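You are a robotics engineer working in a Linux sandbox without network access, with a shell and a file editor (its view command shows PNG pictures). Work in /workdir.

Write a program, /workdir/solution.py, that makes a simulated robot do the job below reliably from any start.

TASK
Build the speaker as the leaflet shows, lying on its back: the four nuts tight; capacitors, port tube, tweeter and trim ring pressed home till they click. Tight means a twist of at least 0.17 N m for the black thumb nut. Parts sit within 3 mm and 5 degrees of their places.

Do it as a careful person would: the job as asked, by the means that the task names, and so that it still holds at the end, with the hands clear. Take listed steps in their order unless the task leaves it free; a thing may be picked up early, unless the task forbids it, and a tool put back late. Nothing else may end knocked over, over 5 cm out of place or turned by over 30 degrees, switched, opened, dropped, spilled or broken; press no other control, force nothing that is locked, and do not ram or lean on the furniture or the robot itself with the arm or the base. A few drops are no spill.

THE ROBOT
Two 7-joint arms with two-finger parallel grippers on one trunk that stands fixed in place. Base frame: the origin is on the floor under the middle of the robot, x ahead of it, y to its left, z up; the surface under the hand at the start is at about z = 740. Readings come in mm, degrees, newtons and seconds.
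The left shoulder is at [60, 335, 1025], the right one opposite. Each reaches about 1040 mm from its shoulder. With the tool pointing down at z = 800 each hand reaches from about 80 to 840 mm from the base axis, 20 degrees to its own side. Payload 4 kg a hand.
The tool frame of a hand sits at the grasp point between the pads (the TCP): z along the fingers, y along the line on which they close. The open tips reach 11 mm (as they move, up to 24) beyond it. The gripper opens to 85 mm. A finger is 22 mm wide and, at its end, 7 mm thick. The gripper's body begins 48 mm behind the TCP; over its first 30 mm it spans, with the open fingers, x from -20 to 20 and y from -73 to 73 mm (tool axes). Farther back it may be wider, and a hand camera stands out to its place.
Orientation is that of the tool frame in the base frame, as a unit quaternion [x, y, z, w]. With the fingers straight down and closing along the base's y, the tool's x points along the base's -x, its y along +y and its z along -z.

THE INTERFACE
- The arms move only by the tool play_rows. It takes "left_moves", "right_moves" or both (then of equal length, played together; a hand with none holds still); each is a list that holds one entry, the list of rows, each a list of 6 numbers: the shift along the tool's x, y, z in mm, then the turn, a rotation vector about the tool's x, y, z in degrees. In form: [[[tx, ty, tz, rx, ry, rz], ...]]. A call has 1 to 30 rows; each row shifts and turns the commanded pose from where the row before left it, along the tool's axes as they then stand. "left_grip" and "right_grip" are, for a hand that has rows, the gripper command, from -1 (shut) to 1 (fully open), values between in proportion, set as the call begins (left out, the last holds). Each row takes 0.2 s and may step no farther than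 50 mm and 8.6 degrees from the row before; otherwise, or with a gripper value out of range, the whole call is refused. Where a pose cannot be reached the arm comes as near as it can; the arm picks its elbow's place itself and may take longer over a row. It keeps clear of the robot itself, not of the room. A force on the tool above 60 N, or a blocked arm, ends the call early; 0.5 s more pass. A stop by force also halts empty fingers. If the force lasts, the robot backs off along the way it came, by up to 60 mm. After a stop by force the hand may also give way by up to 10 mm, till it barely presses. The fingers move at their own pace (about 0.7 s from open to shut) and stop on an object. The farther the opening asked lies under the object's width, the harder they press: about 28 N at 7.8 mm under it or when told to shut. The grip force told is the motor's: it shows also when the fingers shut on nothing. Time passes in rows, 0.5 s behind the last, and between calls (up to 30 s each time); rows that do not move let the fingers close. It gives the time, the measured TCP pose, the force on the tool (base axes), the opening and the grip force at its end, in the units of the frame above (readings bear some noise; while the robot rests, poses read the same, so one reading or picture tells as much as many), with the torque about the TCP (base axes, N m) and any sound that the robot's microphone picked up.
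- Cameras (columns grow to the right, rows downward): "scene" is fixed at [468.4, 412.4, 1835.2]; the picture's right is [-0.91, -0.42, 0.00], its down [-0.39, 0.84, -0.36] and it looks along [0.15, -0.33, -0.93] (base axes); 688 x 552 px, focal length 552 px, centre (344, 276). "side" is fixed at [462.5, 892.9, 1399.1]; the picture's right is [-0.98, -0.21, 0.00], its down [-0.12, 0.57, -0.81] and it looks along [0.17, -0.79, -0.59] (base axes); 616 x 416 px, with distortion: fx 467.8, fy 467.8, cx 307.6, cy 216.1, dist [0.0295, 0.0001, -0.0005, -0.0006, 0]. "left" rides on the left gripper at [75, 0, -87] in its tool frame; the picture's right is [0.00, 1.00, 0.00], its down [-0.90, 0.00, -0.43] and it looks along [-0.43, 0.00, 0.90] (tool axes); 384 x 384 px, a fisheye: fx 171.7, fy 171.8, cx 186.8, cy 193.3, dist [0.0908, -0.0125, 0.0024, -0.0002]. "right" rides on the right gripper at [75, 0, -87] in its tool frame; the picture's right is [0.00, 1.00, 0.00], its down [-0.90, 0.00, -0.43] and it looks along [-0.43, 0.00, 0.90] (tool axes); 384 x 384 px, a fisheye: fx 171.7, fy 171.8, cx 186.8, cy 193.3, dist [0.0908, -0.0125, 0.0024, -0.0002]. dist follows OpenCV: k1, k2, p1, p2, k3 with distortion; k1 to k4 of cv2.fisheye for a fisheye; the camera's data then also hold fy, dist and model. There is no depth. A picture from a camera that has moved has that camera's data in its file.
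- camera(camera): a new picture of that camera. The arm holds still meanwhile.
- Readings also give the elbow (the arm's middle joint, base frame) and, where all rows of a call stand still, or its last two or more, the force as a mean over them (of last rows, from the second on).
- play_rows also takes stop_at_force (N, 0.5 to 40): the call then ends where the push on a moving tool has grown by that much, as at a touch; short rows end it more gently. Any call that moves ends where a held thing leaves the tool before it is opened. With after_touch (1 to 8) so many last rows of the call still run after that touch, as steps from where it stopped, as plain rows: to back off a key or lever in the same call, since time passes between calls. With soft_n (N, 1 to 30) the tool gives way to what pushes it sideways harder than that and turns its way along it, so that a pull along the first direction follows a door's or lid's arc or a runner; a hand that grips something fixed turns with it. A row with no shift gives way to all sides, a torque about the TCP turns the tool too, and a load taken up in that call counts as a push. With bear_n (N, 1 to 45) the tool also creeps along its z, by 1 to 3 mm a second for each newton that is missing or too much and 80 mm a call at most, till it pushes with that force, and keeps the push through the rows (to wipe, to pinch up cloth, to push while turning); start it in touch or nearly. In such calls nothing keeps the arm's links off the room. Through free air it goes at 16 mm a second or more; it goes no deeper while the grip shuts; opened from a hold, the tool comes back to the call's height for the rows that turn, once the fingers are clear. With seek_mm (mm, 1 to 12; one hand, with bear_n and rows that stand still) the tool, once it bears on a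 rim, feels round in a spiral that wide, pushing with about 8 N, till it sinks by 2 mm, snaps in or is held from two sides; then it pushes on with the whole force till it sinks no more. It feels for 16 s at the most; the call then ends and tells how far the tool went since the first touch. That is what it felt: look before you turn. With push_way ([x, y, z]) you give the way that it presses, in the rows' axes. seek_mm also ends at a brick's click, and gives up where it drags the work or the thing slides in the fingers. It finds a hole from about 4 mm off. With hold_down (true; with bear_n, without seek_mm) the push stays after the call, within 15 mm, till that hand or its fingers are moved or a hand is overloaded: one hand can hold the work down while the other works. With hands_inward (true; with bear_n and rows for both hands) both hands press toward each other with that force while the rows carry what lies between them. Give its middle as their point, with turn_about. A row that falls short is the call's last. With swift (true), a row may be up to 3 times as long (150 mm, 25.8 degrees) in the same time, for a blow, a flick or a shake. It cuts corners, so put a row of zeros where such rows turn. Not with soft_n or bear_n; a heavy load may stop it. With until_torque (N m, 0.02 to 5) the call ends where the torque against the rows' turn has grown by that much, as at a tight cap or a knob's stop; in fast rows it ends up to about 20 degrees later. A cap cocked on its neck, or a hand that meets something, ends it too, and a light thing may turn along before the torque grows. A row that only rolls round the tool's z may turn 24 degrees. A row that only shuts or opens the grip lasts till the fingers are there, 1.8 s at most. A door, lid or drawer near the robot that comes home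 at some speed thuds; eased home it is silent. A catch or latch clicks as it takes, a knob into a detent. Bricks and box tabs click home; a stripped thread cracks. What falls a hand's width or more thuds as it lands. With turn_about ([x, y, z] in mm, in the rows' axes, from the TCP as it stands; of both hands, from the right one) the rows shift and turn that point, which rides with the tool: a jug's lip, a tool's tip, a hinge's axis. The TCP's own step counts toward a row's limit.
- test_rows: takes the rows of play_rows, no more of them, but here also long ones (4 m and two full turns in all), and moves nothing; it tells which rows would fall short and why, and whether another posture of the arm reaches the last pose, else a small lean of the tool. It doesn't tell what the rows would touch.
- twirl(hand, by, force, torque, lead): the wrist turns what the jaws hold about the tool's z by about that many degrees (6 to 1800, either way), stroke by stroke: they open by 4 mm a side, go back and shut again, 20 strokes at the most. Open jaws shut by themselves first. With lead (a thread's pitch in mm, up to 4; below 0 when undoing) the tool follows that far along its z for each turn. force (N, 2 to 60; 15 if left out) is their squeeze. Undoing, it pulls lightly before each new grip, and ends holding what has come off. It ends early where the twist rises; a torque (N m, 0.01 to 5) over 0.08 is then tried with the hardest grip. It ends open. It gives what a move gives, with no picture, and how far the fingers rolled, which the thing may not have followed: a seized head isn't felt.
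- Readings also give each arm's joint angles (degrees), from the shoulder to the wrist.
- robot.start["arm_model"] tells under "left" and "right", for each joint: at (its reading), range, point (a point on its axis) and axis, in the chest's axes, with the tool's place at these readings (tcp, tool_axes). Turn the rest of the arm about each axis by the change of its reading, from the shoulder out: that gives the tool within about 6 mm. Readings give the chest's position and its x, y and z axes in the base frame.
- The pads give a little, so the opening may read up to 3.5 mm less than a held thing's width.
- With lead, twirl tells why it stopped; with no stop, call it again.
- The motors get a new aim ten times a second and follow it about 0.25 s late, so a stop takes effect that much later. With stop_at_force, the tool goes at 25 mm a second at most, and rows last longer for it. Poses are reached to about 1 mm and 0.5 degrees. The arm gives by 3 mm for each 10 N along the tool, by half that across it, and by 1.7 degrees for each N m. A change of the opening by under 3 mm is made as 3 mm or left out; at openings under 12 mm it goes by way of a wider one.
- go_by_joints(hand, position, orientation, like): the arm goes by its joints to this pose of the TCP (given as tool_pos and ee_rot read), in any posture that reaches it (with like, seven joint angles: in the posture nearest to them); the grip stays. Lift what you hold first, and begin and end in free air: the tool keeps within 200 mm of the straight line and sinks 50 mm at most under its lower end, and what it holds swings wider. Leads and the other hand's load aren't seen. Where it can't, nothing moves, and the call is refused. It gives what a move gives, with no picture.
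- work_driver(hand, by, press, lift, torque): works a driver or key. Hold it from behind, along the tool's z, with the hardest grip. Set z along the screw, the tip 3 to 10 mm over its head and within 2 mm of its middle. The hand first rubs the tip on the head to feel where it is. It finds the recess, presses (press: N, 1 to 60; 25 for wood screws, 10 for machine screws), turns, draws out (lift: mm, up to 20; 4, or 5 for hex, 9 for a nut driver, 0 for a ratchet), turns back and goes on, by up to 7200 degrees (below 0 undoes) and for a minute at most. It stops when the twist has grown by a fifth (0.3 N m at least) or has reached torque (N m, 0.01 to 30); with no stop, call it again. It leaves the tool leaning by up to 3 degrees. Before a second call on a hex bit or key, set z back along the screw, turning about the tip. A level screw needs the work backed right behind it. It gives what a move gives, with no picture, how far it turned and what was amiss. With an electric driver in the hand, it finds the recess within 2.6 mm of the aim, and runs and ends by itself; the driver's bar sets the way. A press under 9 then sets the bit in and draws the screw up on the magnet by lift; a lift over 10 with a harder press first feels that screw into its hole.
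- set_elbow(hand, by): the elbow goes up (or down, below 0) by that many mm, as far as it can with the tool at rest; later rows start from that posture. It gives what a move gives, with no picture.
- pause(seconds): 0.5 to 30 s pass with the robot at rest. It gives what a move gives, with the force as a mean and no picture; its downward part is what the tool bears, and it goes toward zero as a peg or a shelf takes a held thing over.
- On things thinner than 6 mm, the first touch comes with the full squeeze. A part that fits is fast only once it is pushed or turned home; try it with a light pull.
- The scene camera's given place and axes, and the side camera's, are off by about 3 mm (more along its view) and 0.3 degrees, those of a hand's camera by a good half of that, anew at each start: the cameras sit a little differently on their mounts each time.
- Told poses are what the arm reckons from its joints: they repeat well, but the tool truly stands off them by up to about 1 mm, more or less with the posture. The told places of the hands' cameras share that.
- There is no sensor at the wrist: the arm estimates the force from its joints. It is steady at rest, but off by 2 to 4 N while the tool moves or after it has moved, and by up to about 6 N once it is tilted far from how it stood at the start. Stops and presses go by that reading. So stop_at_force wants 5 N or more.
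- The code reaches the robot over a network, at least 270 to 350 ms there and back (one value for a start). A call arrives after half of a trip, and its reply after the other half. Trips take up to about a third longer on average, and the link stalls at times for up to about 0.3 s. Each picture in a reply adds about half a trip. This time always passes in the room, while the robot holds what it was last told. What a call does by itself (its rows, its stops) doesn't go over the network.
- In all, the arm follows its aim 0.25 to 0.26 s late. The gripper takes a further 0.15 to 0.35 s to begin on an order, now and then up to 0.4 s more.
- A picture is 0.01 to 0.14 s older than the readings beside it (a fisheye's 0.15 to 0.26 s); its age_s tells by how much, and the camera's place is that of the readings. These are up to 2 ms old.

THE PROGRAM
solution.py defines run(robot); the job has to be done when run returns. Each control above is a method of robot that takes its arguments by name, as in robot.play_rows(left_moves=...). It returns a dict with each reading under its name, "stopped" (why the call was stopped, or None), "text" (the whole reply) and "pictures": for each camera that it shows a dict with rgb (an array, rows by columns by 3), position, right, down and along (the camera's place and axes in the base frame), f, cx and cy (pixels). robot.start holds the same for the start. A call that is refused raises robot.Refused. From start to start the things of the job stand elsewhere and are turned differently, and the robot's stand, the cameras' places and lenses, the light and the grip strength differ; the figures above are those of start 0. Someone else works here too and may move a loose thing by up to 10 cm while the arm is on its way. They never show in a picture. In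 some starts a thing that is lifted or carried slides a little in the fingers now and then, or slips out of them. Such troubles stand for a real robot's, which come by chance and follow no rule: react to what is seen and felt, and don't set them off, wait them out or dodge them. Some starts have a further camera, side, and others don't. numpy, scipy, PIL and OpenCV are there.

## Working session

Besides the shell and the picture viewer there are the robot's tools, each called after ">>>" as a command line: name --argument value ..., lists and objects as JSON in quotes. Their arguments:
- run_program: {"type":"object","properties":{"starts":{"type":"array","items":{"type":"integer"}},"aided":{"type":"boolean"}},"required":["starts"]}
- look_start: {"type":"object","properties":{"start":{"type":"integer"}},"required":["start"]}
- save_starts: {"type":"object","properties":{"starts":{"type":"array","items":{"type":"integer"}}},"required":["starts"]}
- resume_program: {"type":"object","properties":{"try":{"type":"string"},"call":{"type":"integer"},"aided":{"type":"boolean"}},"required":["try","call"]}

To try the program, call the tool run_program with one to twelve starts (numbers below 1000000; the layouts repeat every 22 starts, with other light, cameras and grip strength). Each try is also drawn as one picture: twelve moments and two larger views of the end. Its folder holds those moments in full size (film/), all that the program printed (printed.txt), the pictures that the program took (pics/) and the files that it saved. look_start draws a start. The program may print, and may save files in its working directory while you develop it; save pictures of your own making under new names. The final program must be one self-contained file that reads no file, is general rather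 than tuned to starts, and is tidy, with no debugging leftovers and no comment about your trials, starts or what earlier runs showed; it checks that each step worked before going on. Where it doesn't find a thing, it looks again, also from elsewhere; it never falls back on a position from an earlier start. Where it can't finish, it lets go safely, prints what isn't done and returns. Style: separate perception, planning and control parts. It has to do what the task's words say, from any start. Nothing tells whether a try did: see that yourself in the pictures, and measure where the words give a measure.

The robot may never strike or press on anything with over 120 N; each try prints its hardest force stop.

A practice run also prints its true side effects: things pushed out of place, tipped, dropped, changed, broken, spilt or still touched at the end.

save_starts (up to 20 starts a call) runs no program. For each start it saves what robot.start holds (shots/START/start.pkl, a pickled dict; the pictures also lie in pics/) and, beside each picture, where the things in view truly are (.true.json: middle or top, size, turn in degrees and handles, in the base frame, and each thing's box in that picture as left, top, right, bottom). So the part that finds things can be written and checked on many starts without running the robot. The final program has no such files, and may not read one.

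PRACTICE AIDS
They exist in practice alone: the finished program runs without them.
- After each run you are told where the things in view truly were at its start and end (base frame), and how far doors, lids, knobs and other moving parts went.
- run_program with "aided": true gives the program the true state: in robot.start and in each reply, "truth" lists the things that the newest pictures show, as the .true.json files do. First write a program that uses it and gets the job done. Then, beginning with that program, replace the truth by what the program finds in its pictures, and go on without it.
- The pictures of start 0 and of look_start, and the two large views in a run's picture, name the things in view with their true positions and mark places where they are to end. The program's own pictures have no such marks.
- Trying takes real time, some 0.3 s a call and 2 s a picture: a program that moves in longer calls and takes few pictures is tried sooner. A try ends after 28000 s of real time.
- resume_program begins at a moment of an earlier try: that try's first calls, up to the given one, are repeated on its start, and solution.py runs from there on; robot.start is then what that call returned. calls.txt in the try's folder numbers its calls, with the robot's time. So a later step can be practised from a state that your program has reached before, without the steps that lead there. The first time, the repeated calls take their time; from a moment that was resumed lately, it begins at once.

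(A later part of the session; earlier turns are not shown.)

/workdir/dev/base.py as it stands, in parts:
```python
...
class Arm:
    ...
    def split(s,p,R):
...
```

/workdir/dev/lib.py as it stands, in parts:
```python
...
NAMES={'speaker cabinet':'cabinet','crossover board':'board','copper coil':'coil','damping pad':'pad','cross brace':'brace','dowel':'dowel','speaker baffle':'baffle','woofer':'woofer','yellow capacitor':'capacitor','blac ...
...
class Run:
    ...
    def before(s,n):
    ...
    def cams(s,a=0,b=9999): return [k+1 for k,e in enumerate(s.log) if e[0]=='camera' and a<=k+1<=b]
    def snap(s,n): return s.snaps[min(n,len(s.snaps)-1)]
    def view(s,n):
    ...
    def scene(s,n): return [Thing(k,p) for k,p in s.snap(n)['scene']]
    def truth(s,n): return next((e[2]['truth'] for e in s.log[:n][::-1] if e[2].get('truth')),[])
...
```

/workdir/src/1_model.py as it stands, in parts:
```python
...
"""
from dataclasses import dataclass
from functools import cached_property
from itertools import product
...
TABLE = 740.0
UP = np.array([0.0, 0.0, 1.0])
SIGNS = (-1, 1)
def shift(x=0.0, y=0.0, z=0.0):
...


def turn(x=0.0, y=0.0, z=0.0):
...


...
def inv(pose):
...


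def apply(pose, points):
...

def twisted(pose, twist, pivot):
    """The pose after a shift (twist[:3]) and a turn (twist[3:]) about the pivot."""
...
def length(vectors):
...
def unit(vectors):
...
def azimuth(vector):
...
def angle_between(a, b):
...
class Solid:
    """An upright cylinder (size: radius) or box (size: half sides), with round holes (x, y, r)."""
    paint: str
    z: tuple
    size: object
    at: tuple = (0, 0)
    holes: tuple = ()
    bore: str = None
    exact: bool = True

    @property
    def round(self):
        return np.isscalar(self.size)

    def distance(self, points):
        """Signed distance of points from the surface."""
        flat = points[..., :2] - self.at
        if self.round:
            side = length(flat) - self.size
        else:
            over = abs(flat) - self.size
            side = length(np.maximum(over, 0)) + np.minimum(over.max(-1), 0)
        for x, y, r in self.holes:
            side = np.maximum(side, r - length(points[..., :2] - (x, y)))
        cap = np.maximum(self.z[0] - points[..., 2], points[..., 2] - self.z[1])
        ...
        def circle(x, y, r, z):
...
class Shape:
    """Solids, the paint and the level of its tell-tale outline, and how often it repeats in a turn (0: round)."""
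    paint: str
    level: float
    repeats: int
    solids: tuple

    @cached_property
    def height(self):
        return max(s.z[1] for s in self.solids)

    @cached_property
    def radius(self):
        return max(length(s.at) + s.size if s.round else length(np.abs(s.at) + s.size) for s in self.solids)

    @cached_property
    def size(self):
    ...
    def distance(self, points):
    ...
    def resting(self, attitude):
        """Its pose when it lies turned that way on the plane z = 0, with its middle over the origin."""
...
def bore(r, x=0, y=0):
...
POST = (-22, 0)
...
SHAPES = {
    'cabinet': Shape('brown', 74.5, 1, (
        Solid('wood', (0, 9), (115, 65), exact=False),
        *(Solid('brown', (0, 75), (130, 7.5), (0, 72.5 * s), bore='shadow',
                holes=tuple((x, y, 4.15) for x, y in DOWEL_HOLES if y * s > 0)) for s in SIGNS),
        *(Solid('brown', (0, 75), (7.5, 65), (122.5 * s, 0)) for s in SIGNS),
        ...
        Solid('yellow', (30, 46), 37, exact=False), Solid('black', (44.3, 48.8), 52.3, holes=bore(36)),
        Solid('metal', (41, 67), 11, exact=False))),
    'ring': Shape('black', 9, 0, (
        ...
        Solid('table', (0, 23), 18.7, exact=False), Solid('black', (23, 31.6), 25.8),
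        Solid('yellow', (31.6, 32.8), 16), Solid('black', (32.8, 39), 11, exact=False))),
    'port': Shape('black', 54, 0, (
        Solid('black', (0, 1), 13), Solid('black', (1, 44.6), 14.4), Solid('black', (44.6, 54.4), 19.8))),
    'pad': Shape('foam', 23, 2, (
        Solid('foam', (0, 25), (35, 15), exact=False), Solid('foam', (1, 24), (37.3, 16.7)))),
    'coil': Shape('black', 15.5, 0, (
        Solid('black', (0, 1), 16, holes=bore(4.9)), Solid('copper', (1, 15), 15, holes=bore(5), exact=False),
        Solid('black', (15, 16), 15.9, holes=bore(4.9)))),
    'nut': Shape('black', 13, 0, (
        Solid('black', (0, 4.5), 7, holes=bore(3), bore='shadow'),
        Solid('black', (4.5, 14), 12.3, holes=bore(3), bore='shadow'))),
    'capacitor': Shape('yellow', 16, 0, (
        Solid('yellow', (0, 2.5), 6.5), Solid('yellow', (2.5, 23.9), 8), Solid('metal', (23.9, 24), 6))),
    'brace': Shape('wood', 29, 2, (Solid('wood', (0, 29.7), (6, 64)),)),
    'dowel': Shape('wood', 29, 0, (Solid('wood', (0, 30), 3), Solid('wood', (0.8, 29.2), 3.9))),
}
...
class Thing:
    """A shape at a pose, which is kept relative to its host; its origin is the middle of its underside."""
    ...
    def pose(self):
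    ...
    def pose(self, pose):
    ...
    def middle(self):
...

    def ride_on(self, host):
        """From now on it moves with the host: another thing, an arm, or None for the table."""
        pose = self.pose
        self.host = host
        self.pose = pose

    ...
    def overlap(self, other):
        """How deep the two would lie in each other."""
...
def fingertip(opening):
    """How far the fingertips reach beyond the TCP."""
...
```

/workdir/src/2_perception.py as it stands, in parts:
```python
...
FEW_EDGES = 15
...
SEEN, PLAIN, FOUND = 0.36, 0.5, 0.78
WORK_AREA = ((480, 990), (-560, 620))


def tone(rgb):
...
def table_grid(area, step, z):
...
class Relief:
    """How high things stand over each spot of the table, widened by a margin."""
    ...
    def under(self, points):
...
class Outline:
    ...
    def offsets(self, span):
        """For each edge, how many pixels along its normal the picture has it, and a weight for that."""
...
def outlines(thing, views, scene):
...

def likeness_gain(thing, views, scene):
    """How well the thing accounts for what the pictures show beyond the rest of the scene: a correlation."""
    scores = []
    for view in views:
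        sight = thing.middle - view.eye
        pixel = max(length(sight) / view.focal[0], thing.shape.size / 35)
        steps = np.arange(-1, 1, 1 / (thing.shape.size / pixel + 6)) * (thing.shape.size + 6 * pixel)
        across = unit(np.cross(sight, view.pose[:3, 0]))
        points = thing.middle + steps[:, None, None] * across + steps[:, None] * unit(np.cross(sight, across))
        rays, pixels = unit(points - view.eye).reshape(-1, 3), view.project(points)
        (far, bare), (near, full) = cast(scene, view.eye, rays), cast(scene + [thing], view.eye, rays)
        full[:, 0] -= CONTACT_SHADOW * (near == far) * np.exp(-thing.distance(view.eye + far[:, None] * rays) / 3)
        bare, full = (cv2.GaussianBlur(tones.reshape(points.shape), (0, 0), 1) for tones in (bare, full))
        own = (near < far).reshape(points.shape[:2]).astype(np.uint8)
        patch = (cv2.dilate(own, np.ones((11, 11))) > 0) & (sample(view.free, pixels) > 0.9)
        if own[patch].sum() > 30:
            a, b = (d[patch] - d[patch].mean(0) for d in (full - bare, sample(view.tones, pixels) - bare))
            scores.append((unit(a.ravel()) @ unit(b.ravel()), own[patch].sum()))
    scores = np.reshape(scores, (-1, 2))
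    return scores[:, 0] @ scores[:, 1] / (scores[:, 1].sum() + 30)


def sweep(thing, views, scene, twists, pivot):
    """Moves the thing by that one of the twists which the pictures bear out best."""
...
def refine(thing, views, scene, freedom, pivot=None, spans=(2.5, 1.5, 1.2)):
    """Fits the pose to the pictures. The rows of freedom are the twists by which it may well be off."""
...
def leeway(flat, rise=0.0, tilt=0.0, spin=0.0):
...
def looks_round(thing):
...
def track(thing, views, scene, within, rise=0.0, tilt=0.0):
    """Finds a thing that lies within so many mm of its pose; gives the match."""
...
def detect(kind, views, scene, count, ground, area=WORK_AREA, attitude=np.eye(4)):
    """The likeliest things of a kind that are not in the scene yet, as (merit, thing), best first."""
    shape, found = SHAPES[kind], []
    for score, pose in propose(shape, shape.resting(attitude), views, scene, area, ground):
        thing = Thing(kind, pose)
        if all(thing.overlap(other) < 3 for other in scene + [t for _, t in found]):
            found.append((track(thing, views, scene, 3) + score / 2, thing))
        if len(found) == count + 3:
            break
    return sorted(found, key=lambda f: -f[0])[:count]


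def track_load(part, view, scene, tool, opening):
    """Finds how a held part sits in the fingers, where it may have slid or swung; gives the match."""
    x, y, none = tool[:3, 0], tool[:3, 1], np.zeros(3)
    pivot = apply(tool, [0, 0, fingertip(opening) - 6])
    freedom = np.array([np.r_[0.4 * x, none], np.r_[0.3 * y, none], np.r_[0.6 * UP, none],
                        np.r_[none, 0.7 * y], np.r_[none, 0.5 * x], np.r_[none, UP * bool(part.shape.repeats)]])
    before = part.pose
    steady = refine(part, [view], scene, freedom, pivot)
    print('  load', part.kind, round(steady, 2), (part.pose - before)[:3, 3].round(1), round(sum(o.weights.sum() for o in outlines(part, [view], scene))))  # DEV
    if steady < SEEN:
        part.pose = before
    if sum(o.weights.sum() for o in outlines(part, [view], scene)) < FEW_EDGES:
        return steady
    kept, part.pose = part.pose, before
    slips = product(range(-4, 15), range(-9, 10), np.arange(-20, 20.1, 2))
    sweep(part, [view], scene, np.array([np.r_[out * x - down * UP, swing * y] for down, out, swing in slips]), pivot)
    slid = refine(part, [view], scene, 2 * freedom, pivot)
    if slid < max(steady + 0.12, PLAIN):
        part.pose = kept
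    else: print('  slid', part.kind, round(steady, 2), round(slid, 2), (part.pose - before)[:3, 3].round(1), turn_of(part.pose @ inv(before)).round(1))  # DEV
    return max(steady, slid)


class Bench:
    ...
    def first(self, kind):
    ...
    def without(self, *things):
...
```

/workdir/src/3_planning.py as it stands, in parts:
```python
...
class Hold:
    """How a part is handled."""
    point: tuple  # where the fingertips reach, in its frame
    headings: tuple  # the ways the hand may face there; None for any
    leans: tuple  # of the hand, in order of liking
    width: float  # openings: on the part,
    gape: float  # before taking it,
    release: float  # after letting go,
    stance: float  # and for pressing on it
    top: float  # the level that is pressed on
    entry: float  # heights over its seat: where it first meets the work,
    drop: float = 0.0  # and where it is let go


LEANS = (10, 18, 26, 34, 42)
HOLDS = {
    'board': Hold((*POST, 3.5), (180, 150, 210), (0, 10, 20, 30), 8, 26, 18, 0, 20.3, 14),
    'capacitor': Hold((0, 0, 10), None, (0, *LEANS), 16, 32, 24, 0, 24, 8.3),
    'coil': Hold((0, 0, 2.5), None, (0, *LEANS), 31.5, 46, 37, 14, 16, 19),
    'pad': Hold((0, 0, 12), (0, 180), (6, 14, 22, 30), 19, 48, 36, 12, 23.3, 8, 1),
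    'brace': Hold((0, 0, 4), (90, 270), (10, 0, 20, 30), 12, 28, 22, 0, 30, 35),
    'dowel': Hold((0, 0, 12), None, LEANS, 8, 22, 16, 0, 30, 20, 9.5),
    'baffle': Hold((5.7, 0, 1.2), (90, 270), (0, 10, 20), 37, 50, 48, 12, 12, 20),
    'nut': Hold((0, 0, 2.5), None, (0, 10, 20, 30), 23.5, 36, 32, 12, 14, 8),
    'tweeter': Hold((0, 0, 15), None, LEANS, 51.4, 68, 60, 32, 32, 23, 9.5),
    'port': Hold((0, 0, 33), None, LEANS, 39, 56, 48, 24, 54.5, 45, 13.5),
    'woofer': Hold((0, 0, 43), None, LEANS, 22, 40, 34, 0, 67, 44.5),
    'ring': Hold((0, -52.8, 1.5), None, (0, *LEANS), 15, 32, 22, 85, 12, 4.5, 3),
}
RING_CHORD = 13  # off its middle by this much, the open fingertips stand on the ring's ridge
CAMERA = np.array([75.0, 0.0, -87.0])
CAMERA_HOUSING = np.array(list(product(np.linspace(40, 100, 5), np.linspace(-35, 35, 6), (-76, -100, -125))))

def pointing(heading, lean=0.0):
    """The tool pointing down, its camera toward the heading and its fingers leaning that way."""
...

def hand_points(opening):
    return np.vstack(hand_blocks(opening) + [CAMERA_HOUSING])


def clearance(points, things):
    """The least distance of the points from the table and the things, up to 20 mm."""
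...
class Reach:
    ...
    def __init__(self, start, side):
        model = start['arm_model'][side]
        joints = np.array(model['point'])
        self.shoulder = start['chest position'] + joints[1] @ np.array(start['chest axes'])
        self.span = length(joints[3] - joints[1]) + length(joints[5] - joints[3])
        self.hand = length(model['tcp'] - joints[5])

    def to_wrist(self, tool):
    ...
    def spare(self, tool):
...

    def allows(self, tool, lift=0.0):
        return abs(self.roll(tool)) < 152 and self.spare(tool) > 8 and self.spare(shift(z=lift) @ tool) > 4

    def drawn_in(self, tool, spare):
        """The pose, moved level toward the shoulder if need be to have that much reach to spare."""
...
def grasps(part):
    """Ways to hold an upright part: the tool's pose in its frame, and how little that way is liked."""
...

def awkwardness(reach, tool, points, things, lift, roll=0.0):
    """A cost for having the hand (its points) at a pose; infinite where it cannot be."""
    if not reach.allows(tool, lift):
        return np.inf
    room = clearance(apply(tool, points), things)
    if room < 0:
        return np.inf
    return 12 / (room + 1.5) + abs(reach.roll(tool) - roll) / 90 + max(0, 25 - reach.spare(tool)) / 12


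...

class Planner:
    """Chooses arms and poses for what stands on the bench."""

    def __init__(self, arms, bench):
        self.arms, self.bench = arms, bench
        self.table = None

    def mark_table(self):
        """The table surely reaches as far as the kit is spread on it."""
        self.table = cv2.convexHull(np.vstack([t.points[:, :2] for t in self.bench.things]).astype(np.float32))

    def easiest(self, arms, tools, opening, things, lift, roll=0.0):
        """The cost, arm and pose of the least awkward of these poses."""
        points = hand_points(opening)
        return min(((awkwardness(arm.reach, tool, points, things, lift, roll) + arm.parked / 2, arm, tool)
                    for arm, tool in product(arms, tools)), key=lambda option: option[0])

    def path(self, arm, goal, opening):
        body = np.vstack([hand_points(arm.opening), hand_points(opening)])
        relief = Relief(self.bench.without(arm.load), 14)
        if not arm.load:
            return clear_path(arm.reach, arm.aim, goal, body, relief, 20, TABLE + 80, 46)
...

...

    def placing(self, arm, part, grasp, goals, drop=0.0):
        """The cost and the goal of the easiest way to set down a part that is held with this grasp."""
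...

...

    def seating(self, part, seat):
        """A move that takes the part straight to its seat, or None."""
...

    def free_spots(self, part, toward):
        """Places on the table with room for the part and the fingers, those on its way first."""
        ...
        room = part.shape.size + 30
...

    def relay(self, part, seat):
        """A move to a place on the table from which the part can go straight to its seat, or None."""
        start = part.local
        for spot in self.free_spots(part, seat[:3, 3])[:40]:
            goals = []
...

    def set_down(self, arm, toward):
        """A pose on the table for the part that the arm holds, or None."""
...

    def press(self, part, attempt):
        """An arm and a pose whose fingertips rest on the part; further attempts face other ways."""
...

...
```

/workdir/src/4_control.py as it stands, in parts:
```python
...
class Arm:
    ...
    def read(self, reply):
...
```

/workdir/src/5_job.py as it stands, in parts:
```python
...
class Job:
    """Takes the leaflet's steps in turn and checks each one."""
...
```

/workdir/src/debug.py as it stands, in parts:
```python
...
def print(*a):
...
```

```bash
cd /workdir; cp -r src /tmp/src_v2; python3 - <<'E'
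def edit(p,*pairs):
    s=open(p).read()
    for a,b in pairs:
        assert s.count(a)==1,(p,a,s.count(a))
        s=s.replace(a,b)
    open(p,'w').write(s)
def between(p,a,b):
    s=open(p).read(); i=s.index(a); return s[i:s.index(b,i)] if b else s[i:]
open('dev/ed.py','w').write('''
def edit(p,*pairs):
    p='/workdir/src/'+p; s=open(p).read()
    for a,b in pairs:
        if isinstance(a,tuple):
            i=s.index(a[0]); j=s.index(a[1],i) if a[1] else len(s); s=s[:i]+b+s[j:]; continue
        assert s.count(a)==1,(p,a,s.count(a))
        s=s.replace(a,b)
    open(p,'w').write(s)
''')
E
cd dev; python3 - <<'E'
from ed import edit
edit('1_model.py',
(('''    """Solids, the paint and the level''','''    @cached_property
    def height'''),'''    paint: str  # of its tell-tale outline,
    level: float  # which lies at this height
    repeats: int  # how often it is the same in a turn; 0 if it is round
    solids: tuple
    falls: tuple = ()  # turns that it may lie in after a fall, the easiest to undo first
    flips: bool = False  # whether it is the same upside down

    @cached_property
    def rests(self):
        return [np.eye(4)] + [turn(*fall) for fall in self.falls]

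    @cached_property
    def twins(self):
        """The moves in its own frame that leave it looking the same."""
        ends = [np.eye(4)] + [shift(z=self.height) @ turn(x=180)] * self.flips
        return [turn(z=angle) @ end for end in ends for angle in range(0, 360, 360 // (self.repeats or 24))]

'''),
("""Solid('metal', (41, 67), 11, exact=False))),""","""Solid('metal', (41, 67), 11, exact=False)), ((0, 62),)),"""),
("""Solid('black', (32.8, 39), 11, exact=False))),""","""Solid('black', (32.8, 39), 11, exact=False)), ((0, 73), (0, 165))),"""),
("""Solid('black', (44.6, 54.4), 19.8))),""","""Solid('black', (44.6, 54.4), 19.8)),
        ((0, 83), (0, 180))),"""),
("""Solid('foam', (1, 24), (37.3, 16.7)))),""","""Solid('foam', (1, 24), (37.3, 16.7))),
        ((0, 90), (90, 0)), flips=True),"""),
("""Solid('black', (15, 16), 15.9, holes=bore(4.9)))),""","""Solid('black', (15, 16), 15.9, holes=bore(4.9))), ((0, 90),), flips=True),"""),
("""12.3, holes=bore(3), bore='shadow'))),""","""12.3, holes=bore(3), bore='shadow')), ((0, 90), (0, 180))),"""),
("""Solid('metal', (23.9, 24), 6))),""","""Solid('metal', (23.9, 24), 6)),
        ((0, 90), (0, 180))),"""),
("""(6, 64)),)),""","""(6, 64)),), ((90, 0), (0, 90)), flips=True),"""),
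("""(0.8, 29.2), 3.9))),""","""(0.8, 29.2), 3.9)), ((0, 90),), flips=True),"""),
('''    def ride_on(self''','''    @property
    def rest(self):
        """Which of its shape's rests it is nearest to; 0 is upright."""
        ups = [(self.pose @ twin)[2, :3] for twin in self.shape.twins]
        return int(np.argmax([max(up @ rest[2, :3] for up in ups) for rest in self.shape.rests]))

    def ride_on(self'''))

edit('2_perception.py',
('''WORK_AREA = ((480, 990), (-560, 620))
''','''WORK_AREA = ((480, 990), (-560, 620))
SEARCH_AREA = ((480, 1060), (-690, 750))
'''),
('''def likeness_gain''','''def exactness(thing, views, scene):
    """Like match, but it counts only edges that lie just where they should."""
    seen = outlines(thing, views, scene)
    borne = sum(weights @ np.exp(-offsets ** 2) for offsets, weights in (o.offsets(2) for o in seen))
    return borne / (sum(o.weights.sum() for o in seen) + FEW_EDGES)


def resemblance'''),
('''def track_load''','''def around(spot, within):
    return [(centre - within, centre + within) for centre in spot[:2]]


def search(kind, views, scene, area, grounds):
    """Where a thing may lie in any of its rests, on the table or on something, as (merit, thing), best first."""
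    found = [(merit + resemblance(thing, views, scene), thing) for rest, ground in product(SHAPES[kind].rests, grounds)
             for merit, thing in detect(kind, views, scene, 3, ground, area, rest)]
    return sorted(found, key=lambda f: -f[0])


def guesses(thing, views, scene):
    """The few places where a lost thing most likely is, as things, best first."""
    grounds = lambda _: TABLE, Relief(scene, min(0.6 * thing.shape.size, 20)).under
    found, kept = search(thing.kind, views, scene, SEARCH_AREA, grounds), []
    for merit, guess in sorted(found, key=lambda f: length(f[1].middle - thing.middle) / 800 - f[0]):
        if all(length((guess.middle - other.middle)[:2]) > guess.shape.size for other in kept):
            kept.append(guess)
            if len(kept) < 4: print('  guess', round(merit, 2), guess.middle.round(), round(guess.tilt))  # DEV
    return kept[:3]


def propped(thing, views, scene):
    """The thing at the pose that fits best if it need not lie level, but may lean on something."""
    leaning, dice = Thing(thing.kind, thing.pose), np.random.default_rng(0)
    tilt = min(25, 600 / thing.shape.size)
    twists = dice.normal(size=(3000, 6)) * (3, 3, 0, tilt, tilt, 3)
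    turns = Rotation.from_rotvec(twists[:, 3:], degrees=True).as_matrix()
    points = thing.points - thing.middle
    twists[:, 2] = points[:, 2].min() - (turns[:, 2] @ points.T).min(1) + np.maximum(dice.normal(0, 6, len(twists)), 0)
    for share in (0.4, 0.2, 0):
        sweep(leaning, views, scene, twists, leaning.middle)
        refine(leaning, views, scene, leeway(3, 3, 5, 5), spans=(4, 2.5, 1.5))
        twists = np.vstack([np.zeros(6), share * dice.normal(size=(600, 6)) * (4, 4, 6, tilt, tilt, 6)])
    return leaning


def examine(guess, hunches, views, scene):
    """How a thing lies near a guessed place, by close views from all sides: (merit, thing)."""
    def rated(thing):
        sunk = max((thing.overlap(other) for other in scene), default=0)
        return exactness(thing, views, scene) + resemblance(thing, views, scene) / 2, thing

    foot = guess.points[:, 2].min()
    area = around(guess.middle, guess.shape.size + 25)
    things = [guess] + [thing for _, thing in search(guess.kind, views, scene, area, (lambda _: TABLE, lambda _: foot))[:6]]
    things += [Thing(t.kind, twisted(t.pose, np.array([0, 0, 0, 0, 0, 180]), t.middle)) for t in things if not looks_round(t)]
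    things += [hunch for hunch in hunches if length(hunch.middle - guess.middle) < 50]
    for thing in things:
        track(thing, views, scene, 4)
    level = sorted(map(rated, things), key=lambda f: -f[0])
    each_rest = {thing.rest: thing for _, thing in level[::-1]}
    leaning = max((rated(propped(thing, views, scene)) for thing in each_rest.values()), key=lambda f: f[0])
    print('  examine', *['%.2f %s t%d |' % (m, t.middle.round(), t.tilt) for m, t in [level[0], *map(rated, each_rest.values()), leaning]])  # DEV
    return leaning if leaning[0] > level[0][0] + 0.07 else level[0]


def track_load'''),
("np.arange(-20, 20.1, 2))","np.arange(-35, 35.1, 2.5))"))
E
sed -i 's/likeness_gain/resemblance/g' t11.py; export OMP_NUM_THREADS=1; cat > a.py <<'E'
from lib import *
for name,n,kind,at in [('014_start13',52,'board',(595,-19)),('014_start11',229,'pad',(596,-238)),('014_start11',244,'pad',(593,-168)),('014_start6',173,'nut',(526,290)),('014_start5',137,'coil',(681,-222)),('014_start6',45,'dowel',(556,-334)),('014_start6',107,'capacitor',(610,-309)),('014_start6',153,'nut',(523,414)),('014_start11',153,'nut',(530,413)),('014_start11',198,'nut',(534,502)),('014_start5',183,'nut',(561,438)),('014_start11',107,'capacitor',(686,-355))]:
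    r=Run(name); V=[r.view(k) for k in r.cams(0,n)[-3:]]
    i=next(x for k in range(n,0,-1) for x in r.snap(k)['loads'] if x is not None)
    sc=r.scene(31); lost=r.scene(n)[i]; del sc[i]
    if kind!='dowel': sc=[t for t in sc if t.kind!='dowel']
    if kind=='board': lost.pose=shift(*at,760)
    t0=time.time(); G=guesses(lost,V,sc); t1=time.time(); m,t=examine(G[0],[],V,sc)
    print(name,n,'%.0f %.0f s'%(t1-t0,time.time()-t1),round(m,2),t.middle.round(),round(t.tilt),[(q['centre'],q['tilt']) for q in r.truth(n) if NAMES.get(q['name'])==kind and length(np.array(q['centre'][:2])-at)<10])
E
python3 a.py
```

```text
  guess 1.48 [595. -19. 759.] 0
  guess 0.38 [1028.  -95.  750.] 0
  guess 0.33 [993.  24. 750.] 0
  examine 0.72 [595. -19. 759.] t0 | 0.72 [595. -19. 759.] t0 | 0.92 [595. -19. 770.] t9 |
014_start13 52 5 6 s 0.92 [595. -19. 770.] 10 [([595.0, -19.0, 769.0], 10)]
  guess 1.59 [ 597. -238.  752.] 0
  guess 0.77 [ 601. -179.  778.] 0
  guess 0.69 [ 659. -271.  793.] 90
  examine 0.66 [ 597. -238.  752.] t0 | 0.66 [ 597. -238.  752.] t0 | 0.37 [ 604. -216.  777.] t89 | 0.82 [ 597. -238.  765.] t22 |
014_start11 229 8 5 s 0.82 [ 597. -238.  765.] 23 [([596.0, -238.0, 766.0], 23)]
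  guess 1.51 [ 591. -166.  752.] 0
  guess 0.88 [ 609. -243.  778.] 0
  guess 0.75 [ 651. -266.  793.] 90
  examine 0.62 [ 591. -166.  752.] t0 | 0.26 [ 603. -224.  777.] t89 | 0.49 [ 600. -166.  757.] t89 | 0.62 [ 591. -166.  752.] t0 | 0.84 [ 594. -167.  763.] t19 |
014_start11 244 7 6 s 0.84 [ 594. -167.  763.] 20 [([593.0, -168.0, 764.0], 20)]
  guess 2.23 [524. 415. 747.] 180
  guess 1.92 [527. 291. 747.] 0
  guess 1.14 [529. 377. 761.] 180
  examine 1.15 [524. 415. 747.] t179 | 0.72 [523. 409. 752.] t89 | 0.93 [525. 414. 747.] t0 | 1.15 [524. 415. 747.] t179 | 1.15 [524. 415. 747.] t178 |
014_start6 173 6 5 s 1.15 [524. 415. 747.] 180 [([526.0, 290.0, 750.0], 40)]
  guess 2.03 [ 680. -220.  748.] 0
  guess 0.84 [ 619. -132.  756.] 90
  guess 0.84 [ 546. -209.  770.] 90
  examine 0.99 [ 680. -220.  748.] t0 | 0.33 [ 657. -199.  756.] t89 | 0.99 [ 680. -220.  748.] t0 | 1.04 [ 680. -220.  750.] t5 |
014_start5 137 4 4 s 0.99 [ 680. -220.  748.] 0 [([681.0, -222.0, 750.0], 6)]
  guess 1.55 [ 557. -333.  758.] 90
  guess 0.81 [ 598. -397.  774.] 90
  guess 0.81 [ 679. -343.  755.] 0
  examine 0.67 [ 557. -333.  758.] t89 | 0.25 [ 561. -342.  769.] t0 | 0.67 [ 557. -333.  758.] t89 | 0.70 [ 557. -333.  758.] t95 |
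014_start6 45 4 2 s 0.67 [ 557. -333.  758.] 90 [([556.0, -334.0, 758.0], 91)]
  guess 1.19 [ 609. -310.  777.] 180
  guess 0.96 [ 667. -208.  767.] 90
  guess 0.82 [ 622. -301.  777.] 0
  examine 0.60 [ 614. -306.  773.] t89 | 0.43 [ 609. -309.  777.] t179 | 0.49 [ 622. -301.  777.] t0 | 0.60 [ 614. -306.  773.] t89 | 0.57 [ 616. -306.  763.] t139 |
014_start6 107 5 3 s 0.6 [ 614. -306.  773.] 90 [([610.0, -309.0, 752.0], 180)]
  guess 2.25 [524. 415. 747.] 0
  guess 1.3 [528. 379. 761.] 180
  guess 1.23 [526. 315. 761.] 180
  examine 1.11 [524. 415. 747.] t179 | 0.69 [521. 415. 752.] t89 | 0.99 [524. 415. 747.] t0 | 1.11 [524. 415. 747.] t179 | 1.12 [524. 415. 748.] t177 |
014_start6 153 6 4 s 1.11 [524. 415. 747.] 180 [([523.0, 414.0, 747.0], 180)]
  guess 2.28 [529. 413. 747.] 180
  guess 1.15 [543. 316. 761.] 180
  guess 1.19 [533. 258. 761.] 180
  examine 1.17 [529. 413. 747.] t179 | 0.67 [529. 413. 752.] t89 | 0.94 [529. 413. 747.] t0 | 1.17 [529. 413. 747.] t179 | 1.16 [529. 413. 747.] t176 |
014_start11 153 5 4 s 1.17 [529. 413. 747.] 180 [([530.0, 413.0, 747.0], 180)]
  guess 2.37 [533. 502. 747.] 0
  guess 2.2 [529. 413. 747.] 180
  guess 1.89 [555. 282. 747.] 180
  examine 1.21 [533. 502. 747.] t0 | 0.74 [535. 504. 752.] t89 | 0.97 [533. 502. 747.] t179 | 1.21 [533. 502. 747.] t0 | 1.21 [533. 502. 747.] t1 |
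014_start11 198 6 3 s 1.21 [533. 502. 747.] 0 [([534.0, 502.0, 747.0], 0)]
  guess 2.24 [561. 439. 747.] 0
  guess 1.69 [558. 352. 752.] 90
  guess 1.44 [536. 350. 761.] 180
  examine 1.11 [561. 439. 747.] t179 | 0.65 [561. 441. 752.] t89 | 1.01 [561. 439. 747.] t0 | 1.11 [561. 439. 747.] t179 | 1.13 [561. 439. 748.] t175 |
014_start5 183 6 4 s 1.11 [561. 439. 747.] 180 [([561.0, 438.0, 747.0], 180)]
  guess 2.23 [ 688. -353.  748.] 90
  guess 0.81 [ 756. -252.  776.] 180
  guess 0.75 [ 688. -186.  767.] 90
  examine 0.95 [ 687. -353.  748.] t89 | 0.36 [ 688. -350.  752.] t0 | 0.62 [ 684. -354.  752.] t179 | 0.95 [ 687. -353.  748.] t89 | 0.98 [ 687. -354.  745.] t88 |
014_start11 107 6 3 s 0.95 [ 687. -353.  748.] 90 [([686.0, -355.0, 748.0], 90)]
```

```bash
cd /workdir/dev; export OMP_NUM_THREADS=1; cat > a.py <<'E'
from lib import *
import os
# jumps of untouched things
for d in sorted(glob.glob('/workdir/runs/01[2-4]*')):
    r=Run(os.path.basename(d)); last={}; out=[]
    for k,e in enumerate(r.log):
        T=e[2].get('truth')
        if not T: continue
        for name in set(t['name'] for t in T):
            now=np.array([t['centre'] for t in T if t['name']==name]); old=last.get(name)
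            if old is not None and len(old)==len(now):
                for a,b in zip(old,now):
                    if length(a-b)>15 and abs(a[2]-b[2])<1.5 and length(a-b)<110 and min(length(old-b))>5 and 'nut' not in name and name!='dowel':
                        s=e[1].get('camera'); out.append((k+1,name[-9:],a[:2].tolist(),b[:2].tolist(),'hand',r.before(k+1)[s+'_tool_pos'] if s else ''))
            if old is None or len(now)>=len(old): last[name]=now
    print(r.name,out[:2])
E
python3 a.py
```

```text
012_start0 [(170, 'er baffle', [645.0, 336.0], [608.0, 337.0], 'hand', '')]
012_start1 [(89, 'mping pad', [595.0, -160.0], [651.0, -198.0], 'hand', '')]
012_start14 [(284, 'mping pad', [609.0, 296.0], [629.0, 300.0], 'hand', ''), (284, 'mping pad', [661.0, 286.0], [681.0, 286.0], 'hand', '')]
012_start2 [(46, 'capacitor', [666.0, -308.0], [630.0, -268.0], 'hand', '')]
012_start4 []
012_start9 [(44, 'capacitor', [767.0, -253.0], [777.0, -327.0], 'hand', ''), (45, 'capacitor', [777.0, -327.0], [780.0, -350.0], 'hand', [746.4, -253.9, 822.5])]
013_start10 []
013_start16 []
013_start18 []
013_start3 []
013_start7 []
013_start8 []
014_start11 [(99, 'capacitor', [709.0, -311.0], [704.0, -293.0], 'hand', ''), (129, 'pper coil', [664.0, -288.0], [661.0, -268.0], 'hand', '')]
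014_start12 [(102, 'mping pad', [601.0, -298.0], [545.0, -341.0], 'hand', ''), (206, 'er baffle', [653.0, 55.0], [640.0, 47.0], 'hand', '')]
014_start13 []
014_start15 []
014_start31 [(228, 'pper coil', [661.0, 9.0], [639.0, 9.0], 'hand', ''), (228, 'ver board', [664.0, -13.0], [642.0, -13.0], 'hand', '')]
014_start36 []
014_start5 [(99, 'capacitor', [621.0, -351.0], [623.0, -334.0], 'hand', ''), (129, 'pper coil', [660.0, -269.0], [660.0, -238.0], 'hand', '')]
014_start6 [(99, 'capacitor', [668.0, -335.0], [667.0, -320.0], 'hand', ''), (114, 'capacitor', [770.0, -335.0], [765.0, -318.0], 'hand', '')]
```

```bash
cd /workdir/dev; python3 - <<'E'
from ed import edit
edit('2_perception.py',
("thing.overlap(other) < 3 for other","thing.overlap(other) < (9 if other.kind == 'pad' else 3) for other"),
("        sunk = max((thing.overlap(other) for other in scene), default=0)\n",""))

edit('1_model.py',("from dataclasses import dataclass","from dataclasses import dataclass, replace"))

edit('3_planning.py',
("""    entry: float  # heights""","""    waist: float  # the level at which it is pinched when it has toppled
    entry: float  # heights"""),
(("HOLDS = {","RING_CHORD"),"""HOLDS = {
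    'board': Hold((*POST, 3.5), (180, 150, 210), (0, 10, 20, 30), 8, 26, 18, 0, 20.3, 12, 14),
    'capacitor': Hold((0, 0, 10), None, (0, *LEANS), 16, 32, 24, 0, 24, 13, 8.3),
    'coil': Hold((0, 0, 2.5), None, (0, *LEANS), 31.5, 46, 37, 14, 16, 8, 19),
    'pad': Hold((0, 0, 12), (0, 180), (6, 14, 22, 30), 19, 48, 36, 12, 23.3, 12.5, 8, 1),
    'brace': Hold((0, 0, 4), (90, 270), (10, 0, 20, 30), 12, 28, 22, 0, 30, 15, 35),
    'dowel': Hold((0, 0, 12), None, LEANS, 8, 22, 16, 0, 30, 17, 20, 9.5),
    'baffle': Hold((5.7, 0, 1.2), (90, 270), (0, 10, 20), 37, 50, 48, 12, 12, 6, 20),
    'nut': Hold((0, 0, 2.5), None, (0, 10, 20, 30), 23.5, 36, 32, 12, 14, 8, 8),
    'tweeter': Hold((0, 0, 15), None, LEANS, 51.4, 68, 60, 32, 32, 27.5, 23, 9.5),
    'port': Hold((0, 0, 33), None, LEANS, 39, 56, 48, 24, 54.5, 49.5, 45, 13.5),
    'woofer': Hold((0, 0, 43), None, LEANS, 22, 40, 34, 0, 67, 54, 44.5),
    'ring': Hold((0, -52.8, 1.5), None, (0, *LEANS), 15, 32, 22, 85, 12, 6, 4.5, 3),
}
EDGEWISE = {'brace': dict(width=30, gape=46, release=40),  # openings across a block's top and underside
            'pad': dict(width=13, gape=41, release=33)}
"""),
("""    for thing in things:
        near = points[""","""    for thing in things:
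        if least < 0:
            break
        near = points["""),
("""        return abs(self.roll(tool)) < 152 and self.spare(tool) > 8 and self.spare(shift(z=lift) @ tool) > 4
""","""        return (8 < self.spare(tool) < self.span - 330 and self.spare(shift(z=lift) @ tool) > 4
                and abs(self.roll(tool)) < 152 and self.bend(tool) < 110)
"""),
("""    def allows(self""",'''    def bend(self, tool):
        """The angle between the forearm and the hand, with the elbow up."""
        away = self.to_wrist(tool)
        cosine = (away @ away + self.forearm ** 2 - (self.span - self.forearm) ** 2) / (2 * length(away) * self.forearm)
        return angle_between(apply(turn(*np.degrees(np.arccos(cosine)) * unit(np.cross(UP, away))), away), tool[:3, 2])

    def allows(self'''),
("""        self.span = length(joints[3] - joints[1]) + length(joints[5] - joints[3])
""","""        self.forearm = length(joints[5] - joints[3])
        self.span = length(joints[3] - joints[1]) + self.forearm
"""),
(("def awkwardness(","class Planner"),'''def pinches(part, rest):
    """Ways to pinch a toppled part so that a turn about the line of the fingers brings it to another rest.

    Each is: how little it is liked, the hold, the tool's pose in the part's frame, and the part's pose at rest."""
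    hold, shape = HOLDS[part.kind], part.shape
    across = shift(z=hold.waist) @ turn(z=hold.headings[0] if hold.headings else 0)
    ways = [(hold, across)] + ([(replace(hold, **EDGEWISE[part.kind]), across @ turn(x=90))] if shape.repeats else [])
    lying = shift(z=-part.points[:, 2].min()) @ part.pose
    ends = [shape.resting(rest) @ twin for twin in shape.twins]
    for (hold, across), twin in product(ways, shape.twins):
        slant = abs((lying @ twin @ across)[2, 1])
        if slant > 0.45:
            continue
        tips = np.array([[11 * s, 0, fingertip(hold.width)] for s in SIGNS])
        for end, angle in product([e for e in ends if abs((e @ twin @ across)[2, 1]) < 0.01], range(0, 360, 10)):
            frame = twin @ across @ turn(y=angle)
            steepest = max((pose @ frame)[2, 2] for pose in (lying, end))
            if steepest > -0.3 or (not shape.repeats and abs((end @ frame)[1, 1]) < 0.99):
                continue
            for aside, depth in product((-8, -4, 0, 4, 8), (2, 4, 7, 11)):
                grasp = frame @ shift(aside, 0, depth - fingertip(hold.width))
                if all(apply(pose @ grasp, tips)[:, 2].min() > 0.3 for pose in (lying, end)):
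                    yield 10 / min(depth, 11 - abs(aside)) + 10 * slant + 4 * (1 + steepest), hold, grasp, end


def spins(pose, count=24):
    """The pose turned all round the upright line through its origin."""
    return [twisted(pose, np.array([0, 0, 0, 0, 0, 360 * k / count]), pose[:3, 3]) for k in range(count)]


@dataclass
class Move:
    """An arm takes a part with a grasp (the tool in the part's frame) and brings it to a goal."""
    arm: object
    hold: Hold
    grasp: np.ndarray
    goal: np.ndarray


'''),
("""        self.table = None

""","""        self.table = None
        self.whim = 0.0  # the roll of the wrist that is liked best; it is varied after a setback

"""),
(("    def easiest(","    def path("),'''    def awkwardness(self, arm, tool, points, things, lift, roll=0.0):
        """A cost for having the hand (its points) at a pose; infinite where it cannot be."""
        if not arm.reach.allows(tool, lift):
            return np.inf
        room = clearance(apply(tool, points), things)
        if room < 0:
            return np.inf
        return 12 / (room + 1.5) + abs(arm.reach.roll(tool) - roll - self.whim) / 90 + max(0, 25 - arm.reach.spare(tool)) / 12

    def easiest(self, arms, tools, opening, things, lift, roll=0.0):
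        """The cost, arm and pose of the least awkward of these poses."""
        points = hand_points(opening)
        return min(((self.awkwardness(arm, tool, points, things, lift, roll) + arm.parked / 2, arm, tool)
                    for arm, tool in product(arms, tools)), key=lambda option: option[0])

'''),
(("    def placing(","    def seating("),'''    def circle(self, arm, spot, height):
        """Poses over a spot, at this height or clear of what stands there, that show it from four sides."""
        relief, points, tools = Relief(self.bench.things, 14), hand_points(85), []
        for roll in (120, 40, -40, -120):
            heading = azimuth(spot - arm.reach.shoulder) + roll * arm.outward
            tool = arm.reach.drawn_in(shift(*spot[:2], height) @ pointing(heading), 25)
            hand = apply(tool, points)
            tools.append(shift(z=max((relief.under(hand) + 22 - hand[:, 2]).max(), 0)) @ tool)
        return tools

    def placing(self, arm, part, hold, grasp, goals, drop=0.0):
        """The cost and the goal of the easiest way to set down a part that is held with this grasp."""
        cost, _, tool = self.easiest([arm], [shift(z=drop) @ goal @ grasp for goal in goals], hold.release,
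                                     self.bench.without(part), max(TABLE + 120 - goals[0][2, 3], 30), 60 * (part.kind == 'nut'))
        return cost, shift(z=-drop) @ tool @ inv(grasp)

    def move(self, part, goals, drop=0.0, square=False):
        """The easiest move of an upright part to one of the goals, or None. A square grasp has the tool along its axis."""
        hold, others = HOLDS[part.kind], self.bench.without(part)
        points = np.vstack([hand_points(hold.width), hand_points(hold.gape)])
        least, best, placings = np.inf, None, {}
        for (grasp, rank), arm in product(grasps(part), self.arms):
            if rank >= least or (square and grasp[2, 2] > -0.999):
                continue
            cost = rank + self.awkwardness(arm, part.pose @ grasp, points, others, 70)
            if cost >= least:
                continue
            key = arm, (grasp if hold.headings else grasp[2]).round(2).tobytes()
            if key not in placings:
                extra, goal = self.placing(arm, part, hold, grasp, goals, drop)
                placings[key] = extra, goal @ grasp
            if cost + placings[key][0] < least:
                least, best = cost + placings[key][0], Move(arm, hold, grasp, placings[key][1] @ inv(grasp))
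        return best

'''),
(("    def free_spots(","    def relay("),'''    def free_spots(self, part, toward, wish):
        """Places on the table with room for the part; first those on its way that have the wished room to spare."""
        grid, others = table_grid(WORK_AREA, 25, TABLE).reshape(-1, 3), self.bench.without(part)
        grid = grid[Relief(others, 0).under(grid) < TABLE + 1]
        room = np.min([length(grid[:, None, :2] - t.points[:, :2]).min(1) for t in others], axis=0) - part.shape.size
        inland = np.array([cv2.pointPolygonTest(self.table, tuple(spot[:2]), True) for spot in grid]) - part.shape.size
        cost = length(grid - part.middle) + length(grid - toward) + 8 * np.maximum(wish - room, 0)
        return [grid[k] for k in np.argsort(cost) if room[k] > 8 and inland[k] > 20]

'''),
("self.free_spots(part, seat[:3, 3])[:40]","self.free_spots(part, seat[:3, 3], 35)[:40]"),
(("    def set_down(","    def press("),'''    def righting(self, part):
        """A move that brings a toppled part nearer to upright, or else lays it down more handily, or None."""
        others, found = self.bench.without(part), []
        spots = {arm: self.free_spots(part, arm.reach.shoulder, 70)[:12:3] for arm in self.arms}
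        for index, rest in enumerate(part.shape.rests[:part.rest + 1]):
            least, best = np.inf, None
            for (rank, hold, grasp, end), arm in product(sorted(pinches(part, rest), key=lambda p: p[0]), self.arms):
                if rank + 2 >= least:
                    break
                cost = rank + self.awkwardness(arm, part.pose @ grasp, hand_points(hold.gape), others, 90)
                if cost >= least or not spots[arm] or clearance(apply(part.pose @ grasp, hand_points(hold.gape)), [part]) < 0:
                    continue
                goals = [spun @ end for spot in spots[arm] for spun in spins(shift(*spot), 12)]
                extra, goal = self.placing(arm, part, hold, grasp, [g for g in goals if g[0, 2] < 0.1])
                if cost + extra < least:
                    least, best = cost + extra, Move(arm, hold, grasp, goal)
            if best:
                return best
        return None

'''),
("""def hand_points(opening):""","""@lru_cache(64)
def hand_points(opening):"""),
("others, found = self.bench.without(part), []","others = self.bench.without(part)"))
edit('1_model.py',("import cached_property","import cached_property, lru_cache"))
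E
cat t8.py | head -40; export OMP_NUM_THREADS=1; cat > t12.py <<'E'
from lib import *
class R: pass
def mkjob(r,n):
    rb=R(); rb.start=r.start; job=Job(rb); st=r.snap(n)
    T=job.bench.things=[Thing(k,p) for k,p in st['scene']]
    for t,h in zip(T,st['hosts']):
        if h is not None: t.ride_on(T[h])
    job.bench.fitted=[T[i] for i in st['fitted']]; job.planner.table=st['table']; return job
def lean(tool): return round(np.degrees(np.arctan2(tool[2,0],-tool[2,2])))
if __name__=='__main__':
  rng=np.random.default_rng(int(sys.argv[2]))
  r=Run(sys.argv[1])
  for l in open('../runs/%s/notes.txt'%r.name):
    if 'STEP' not in l: continue
    n=int(l.split()[0]); kind=l.split()[4]
    if not SHAPES[kind].falls: continue
    job=mkjob(r,n); host=job.bench.work
    part=(max if kind=='nut' else min)([t for t in job.bench.things if t.kind==kind and t not in job.bench.fitted],key=lambda t:length(t.middle-host.middle))
    part.ride_on(None); at=part.middle; others=job.bench.without(part)
    for rest in part.shape.rests[1:]:
        while 1:
            part.pose=shift(*(at[:2]+rng.normal(0,30,2)),TABLE)@turn(z=rng.uniform(0,360))@part.shape.resting(rest)
            if all(part.overlap(o)<=0 for o in others) and part.middle[0]>505: break
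        out='%s rest%d at %s:'%(kind,part.rest,part.middle.round()); 
        for k in range(5):
            if not part.rest: break
            t0=time.time(); m=job.planner.righting(part)
            if not m: out+=' NONE %.0fs (gap %.1f)'%(time.time()-t0,min(o.distance(part.points).min() for o in others)); break
            a,b=part.pose@m.grasp,m.goal@m.grasp; part.pose=m.goal
            out+=' [%s %d/%d→%d/%d rest%d %d,%d %.0fs]'%(m.arm.side[0],lean(a),m.arm.reach.roll(a),lean(b),m.arm.reach.roll(b),part.rest,*part.middle[:2],time.time()-t0)
        print(out,flush=True)
E
python3 t12.py 014_start31 0 > /tmp/a & python3 t12.py 014_start12 1; wait; cat /tmp/a
```

```text
from lib import *
for name in sys.argv[1:]:
    r=Run(name);j=Job(r);V=[r.view(c) for c in r.cams()[:6]];b=j.bench;b.things=r.scene(30)[:1];print(b.take_stock(V),end=' ');P=j.planner;P.mark_table()
    out=[];t0=time.time()
    for kind,host,place in STEPS:
        host=b.first(host);part=(max if kind=='nut' else min)([t for t in b.things if t.kind==kind and t not in b.fitted],key=lambda t:length(t.middle-host.middle))
        if kind=='nut':
            pull=P.pull()
            if pull is not None: out.append('pull %s %s'%(pull[:2,3],bool(P.move(b.work,[pull@b.work.pose]))));b.move_work(pull@b.work.pose)
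        seat=host.pose@shift(*place);m=P.seating(part,seat)
        if not m:
            q=P.relay(part,seat)
            if q: out.append('relay %s %s'%(q.arm.side[0],q.goal[:2,3]));part.pose=q.goal;m=P.seating(part,seat)
        if m:
            a,g,goal=m.arm,m.grasp,m.goal;h=HOLDS[kind]
            for x in j.arms: x.parked=x is not a
            out.append('%s %s%.0f c%.0f>%.1f'%(kind[:3],a.side[0],angle_between(g[:3,2],-UP),clearance(apply(part.pose@g,hand_points(h.gape)),b.without(part)),clearance(apply(shift(z=h.drop)@goal@g,hand_points(h.release)),b.without(part))))
        else: out.append(kind+' NONE')
        part.ride_on(host);part.pose=seat;b.fitted.append(part)
        if not P.press(part,0): out.append('NOPRESS')
    print(name,'%.0fs'%(time.time()-t0),'|'.join(out if name[-1] in '9' else [o for o in out if o[:3] in('rel','pul','NOP') or 'NONE' in o]))
capacitor rest1 at [ 760. -224.  748.]: [r 0/43→0/79 rest1 730,-210 1s] [r -20/70→70/102 rest0 680,-159 1s]
capacitor rest2 at [ 711. -222.  752.]: [r -20/-72→70/105 rest1 730,-210 2s] [r -20/70→70/102 rest0 680,-159 1s]
capacitor rest1 at [ 676. -340.  748.]: NONE 1s (gap 6.7)
capacitor rest2 at [ 700. -357.  752.]: [r -20/52→70/107 rest1 730,-235 2s] [r -20/72→70/105 rest0 730,-210 1s]
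coil rest1 at [ 638. -319.  756.]: NONE 6s (gap 0.1)
pad rest1 at [ 610. -139.  777.]: [r -30/-43→60/-23 rest0 680,-185 1s]
pad rest2 at [ 612. -155.  757.]: [r -20/-27→70/-25 rest1 680,-185 3s] [r -50/-80→40/-16 rest0 680,-210 1s]
pad rest1 at [ 605. -294.  777.]: [r -40/-42→50/-8 rest0 655,-285 1s]
pad rest2 at [ 580. -300.  757.]: [r -30/-48→60/-8 rest1 655,-285 3s] [r -50/63→40/-7 rest0 655,-284 2s]
brace rest1 at [ 619. -409.  804.]: [r 40/13→-50/61 rest0 655,-260 1s]
brace rest2 at [ 606. -395.  746.]: [r -30/-13→60/-12 rest1 680,-260 1s] [r -40/65→50/-11 rest0 680,-260 1s]
dowel rest1 at [ 511. -156.  744.]: NONE 1s (gap 3.7)
dowel rest1 at [ 560. -157.  744.]: NONE 1s (gap 1.6)
dowel rest1 at [ 559. -207.  744.]: NONE 1s (gap 1.3)
dowel rest1 at [ 567. -231.  744.]: [r 50/-139→-40/-43 rest0 580,-335 1s]
nut rest1 at [508. 434. 752.]: [l -20/-82→70/77 rest0 555,240 1s]
nut rest2 at [554. 431. 747.]: [l 70/-76→-20/59 rest1 555,240 1s] [l -10/65→-10/62 rest1 555,265 1s] [l -20/-98→70/77 rest0 555,240 1s]
nut rest1 at [546. 430. 752.]: [l -20/-95→70/77 rest0 555,240 1s]
nut rest2 at [542. 372. 747.]: [l 70/-102→-20/59 rest1 555,240 1s] [l 0/70→0/70 rest1 555,240 1s] [l 0/70→0/70 rest1 555,240 1s] [l 0/70→0/70 rest1 555,240 1s] [l 0/70→0/70 rest1 555,240 1s]
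nut rest1 at [523. 314. 752.]: [l -20/-21→70/74 rest0 555,265 1s]
nut rest2 at [527. 355. 747.]: [r 70/8→-20/42 rest1 655,-235 1s] [r -20/-119→70/47 rest0 655,-285 1s]
nut rest1 at [630. 236. 752.]: [l -20/53→70/77 rest0 555,240 1s]
nut rest2 at [602. 248. 747.]: [r 70/-66→-20/-37 rest1 655,-185 1s] [r -20/126→70/74 rest0 655,-185 1s]
tweeter rest1 at [837. 425. 764.]: [l -33/123→40/0 rest0 805,340 1s]
tweeter rest2 at [918. 416. 762.]: [l 35/-37→35/0 rest2 805,340 2s] [r 67/-17→-27/-62 rest1 655,-185 2s] [r 23/-86→-50/-77 rest0 705,-235 2s]
port rest1 at [845. 292. 758.]: [l 33/88→-50/101 rest0 855,340 2s]
port rest2 at [903. 273. 767.]: [l 30/-22→30/0 rest2 855,340 2s] [l 20/0→20/0 rest2 855,340 2s] [l 20/-17→20/0 rest2 855,340 2s] [l 20/0→20/0 rest2 855,340 2s] [l 20/0→20/0 rest2 855,340 2s]
woofer rest1 at [849. 177. 781.]: NONE 3s (gap 94.5)
capacitor rest1 at [ 771. -259.  748.]: [r 10/9→10/82 rest1 755,-185 1s] [r -10/-97→-10/-12 rest1 680,-185 1s] [r 50/-21→-40/-82 rest0 755,-210 1s]
capacitor rest2 at [ 770. -271.  752.]: [r 70/-92→-20/-63 rest1 705,-185 2s] [r 0/-72→0/-12 rest1 730,-185 1s] [r 50/-19→-40/-86 rest0 705,-160 1s]
capacitor rest1 at [ 742. -305.  748.]: [r 50/20→-40/-84 rest0 705,-185 1s]
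capacitor rest2 at [ 665. -352.  752.]: [r -30/50→60/101 rest1 730,-185 2s] [r 0/-102→0/-12 rest1 730,-185 1s] [r 50/-19→-40/-84 rest0 705,-185 1s]
coil rest1 at [ 656. -285.  756.]: [r -20/8→70/76 rest0 755,-235 1s]
pad rest1 at [ 606. -113.  777.]: [r 10/83→10/-11 rest1 730,-210 6s] [r -50/-79→40/-14 rest0 730,-210 1s]
pad rest2 at [ 635. -164.  757.]: [r -30/-131→60/-17 rest1 730,-210 3s] [r -50/-79→40/-14 rest0 730,-210 1s]
pad rest1 at [ 639. -286.  777.]: [r 50/-10→-40/66 rest0 655,-285 1s]
pad rest2 at [ 584. -303.  757.]: [r -40/37→50/-11 rest1 680,-260 1s] [r -40/-77→50/-8 rest0 655,-285 1s]
brace rest1 at [ 552. -415.  804.]: [r -40/-22→50/-12 rest0 655,-260 1s]
brace rest2 at [ 599. -402.  746.]: [r -30/22→60/-16 rest1 680,-235 1s] [r -50/-76→40/-10 rest0 655,-260 3s]
dowel rest1 at [ 583. -193.  744.]: [r -40/-59→50/-12 rest0 655,-260 1s]
dowel rest1 at [ 577. -172.  744.]: [r -40/-41→50/-23 rest0 655,-185 1s]
dowel rest1 at [ 588. -196.  744.]: [r 50/113→-40/-16 rest0 555,-385 1s]
dowel rest1 at [ 554. -311.  744.]: [r 0/16→0/83 rest1 630,-260 1s] [r -40/-76→50/-8 rest0 655,-285 2s]
nut rest1 at [527. 442. 752.]: [l -20/-118→70/74 rest0 555,265 1s]
nut rest2 at [590. 471. 747.]: [l 70/-109→-20/61 rest1 555,215 1s] [l -10/67→-10/64 rest1 555,240 1s] [l -20/-95→70/80 rest0 555,215 1s]
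nut rest1 at [567. 361. 752.]: [l 0/-2→0/68 rest1 555,265 1s] [l -20/-98→70/74 rest0 555,265 1s]
nut rest2 at [554. 434. 747.]: [l 70/65→-20/61 rest1 555,215 1s] [l -10/67→-10/64 rest1 555,240 1s] [r 10/11→10/54 rest1 630,-235 1s] [r -20/-119→70/74 rest0 655,-185 1s]
nut rest1 at [511. 355. 752.]: [l -20/-74→70/74 rest0 555,265 2s]
nut rest2 at [520. 294. 747.]: [r 70/-12→-20/42 rest1 630,-235 1s] [r -20/-119→70/74 rest0 655,-185 1s]
nut rest1 at [543. 210. 752.]: [l -10/91→-10/60 rest1 555,290 2s] [l -20/-100→70/70 rest0 555,290 1s]
nut rest2 at [531. 224. 747.]: [r 70/-47→-20/69 rest1 655,-235 1s] [r -20/-87→70/77 rest0 655,-210 1s]
tweeter rest1 at [781. 429. 764.]: [l -22/59→50/0 rest0 780,340 1s]
tweeter rest2 at [814. 499. 762.]: [l 17/-72→15/-4 rest2 780,390 2s] [l 5/-4→5/0 rest2 780,340 3s] [r 57/-17→-37/-58 rest1 655,-185 2s] [l 23/-22→-50/-129 rest0 730,-185 2s]
port rest1 at [823. 406. 758.]: NONE 2s (gap 65.9)
port rest2 at [834. 399. 767.]: [l 20/41→20/-4 rest2 805,390 2s] [l 10/-4→10/-2 rest2 780,365 2s] [l 10/-2→10/-4 rest2 805,390 3s] [l 10/-4→10/-2 rest2 780,365 2s] [l 10/-2→10/-4 rest2 805,390 3s]
woofer rest1 at [853. 219. 781.]: NONE 2s (gap 80.8)
```

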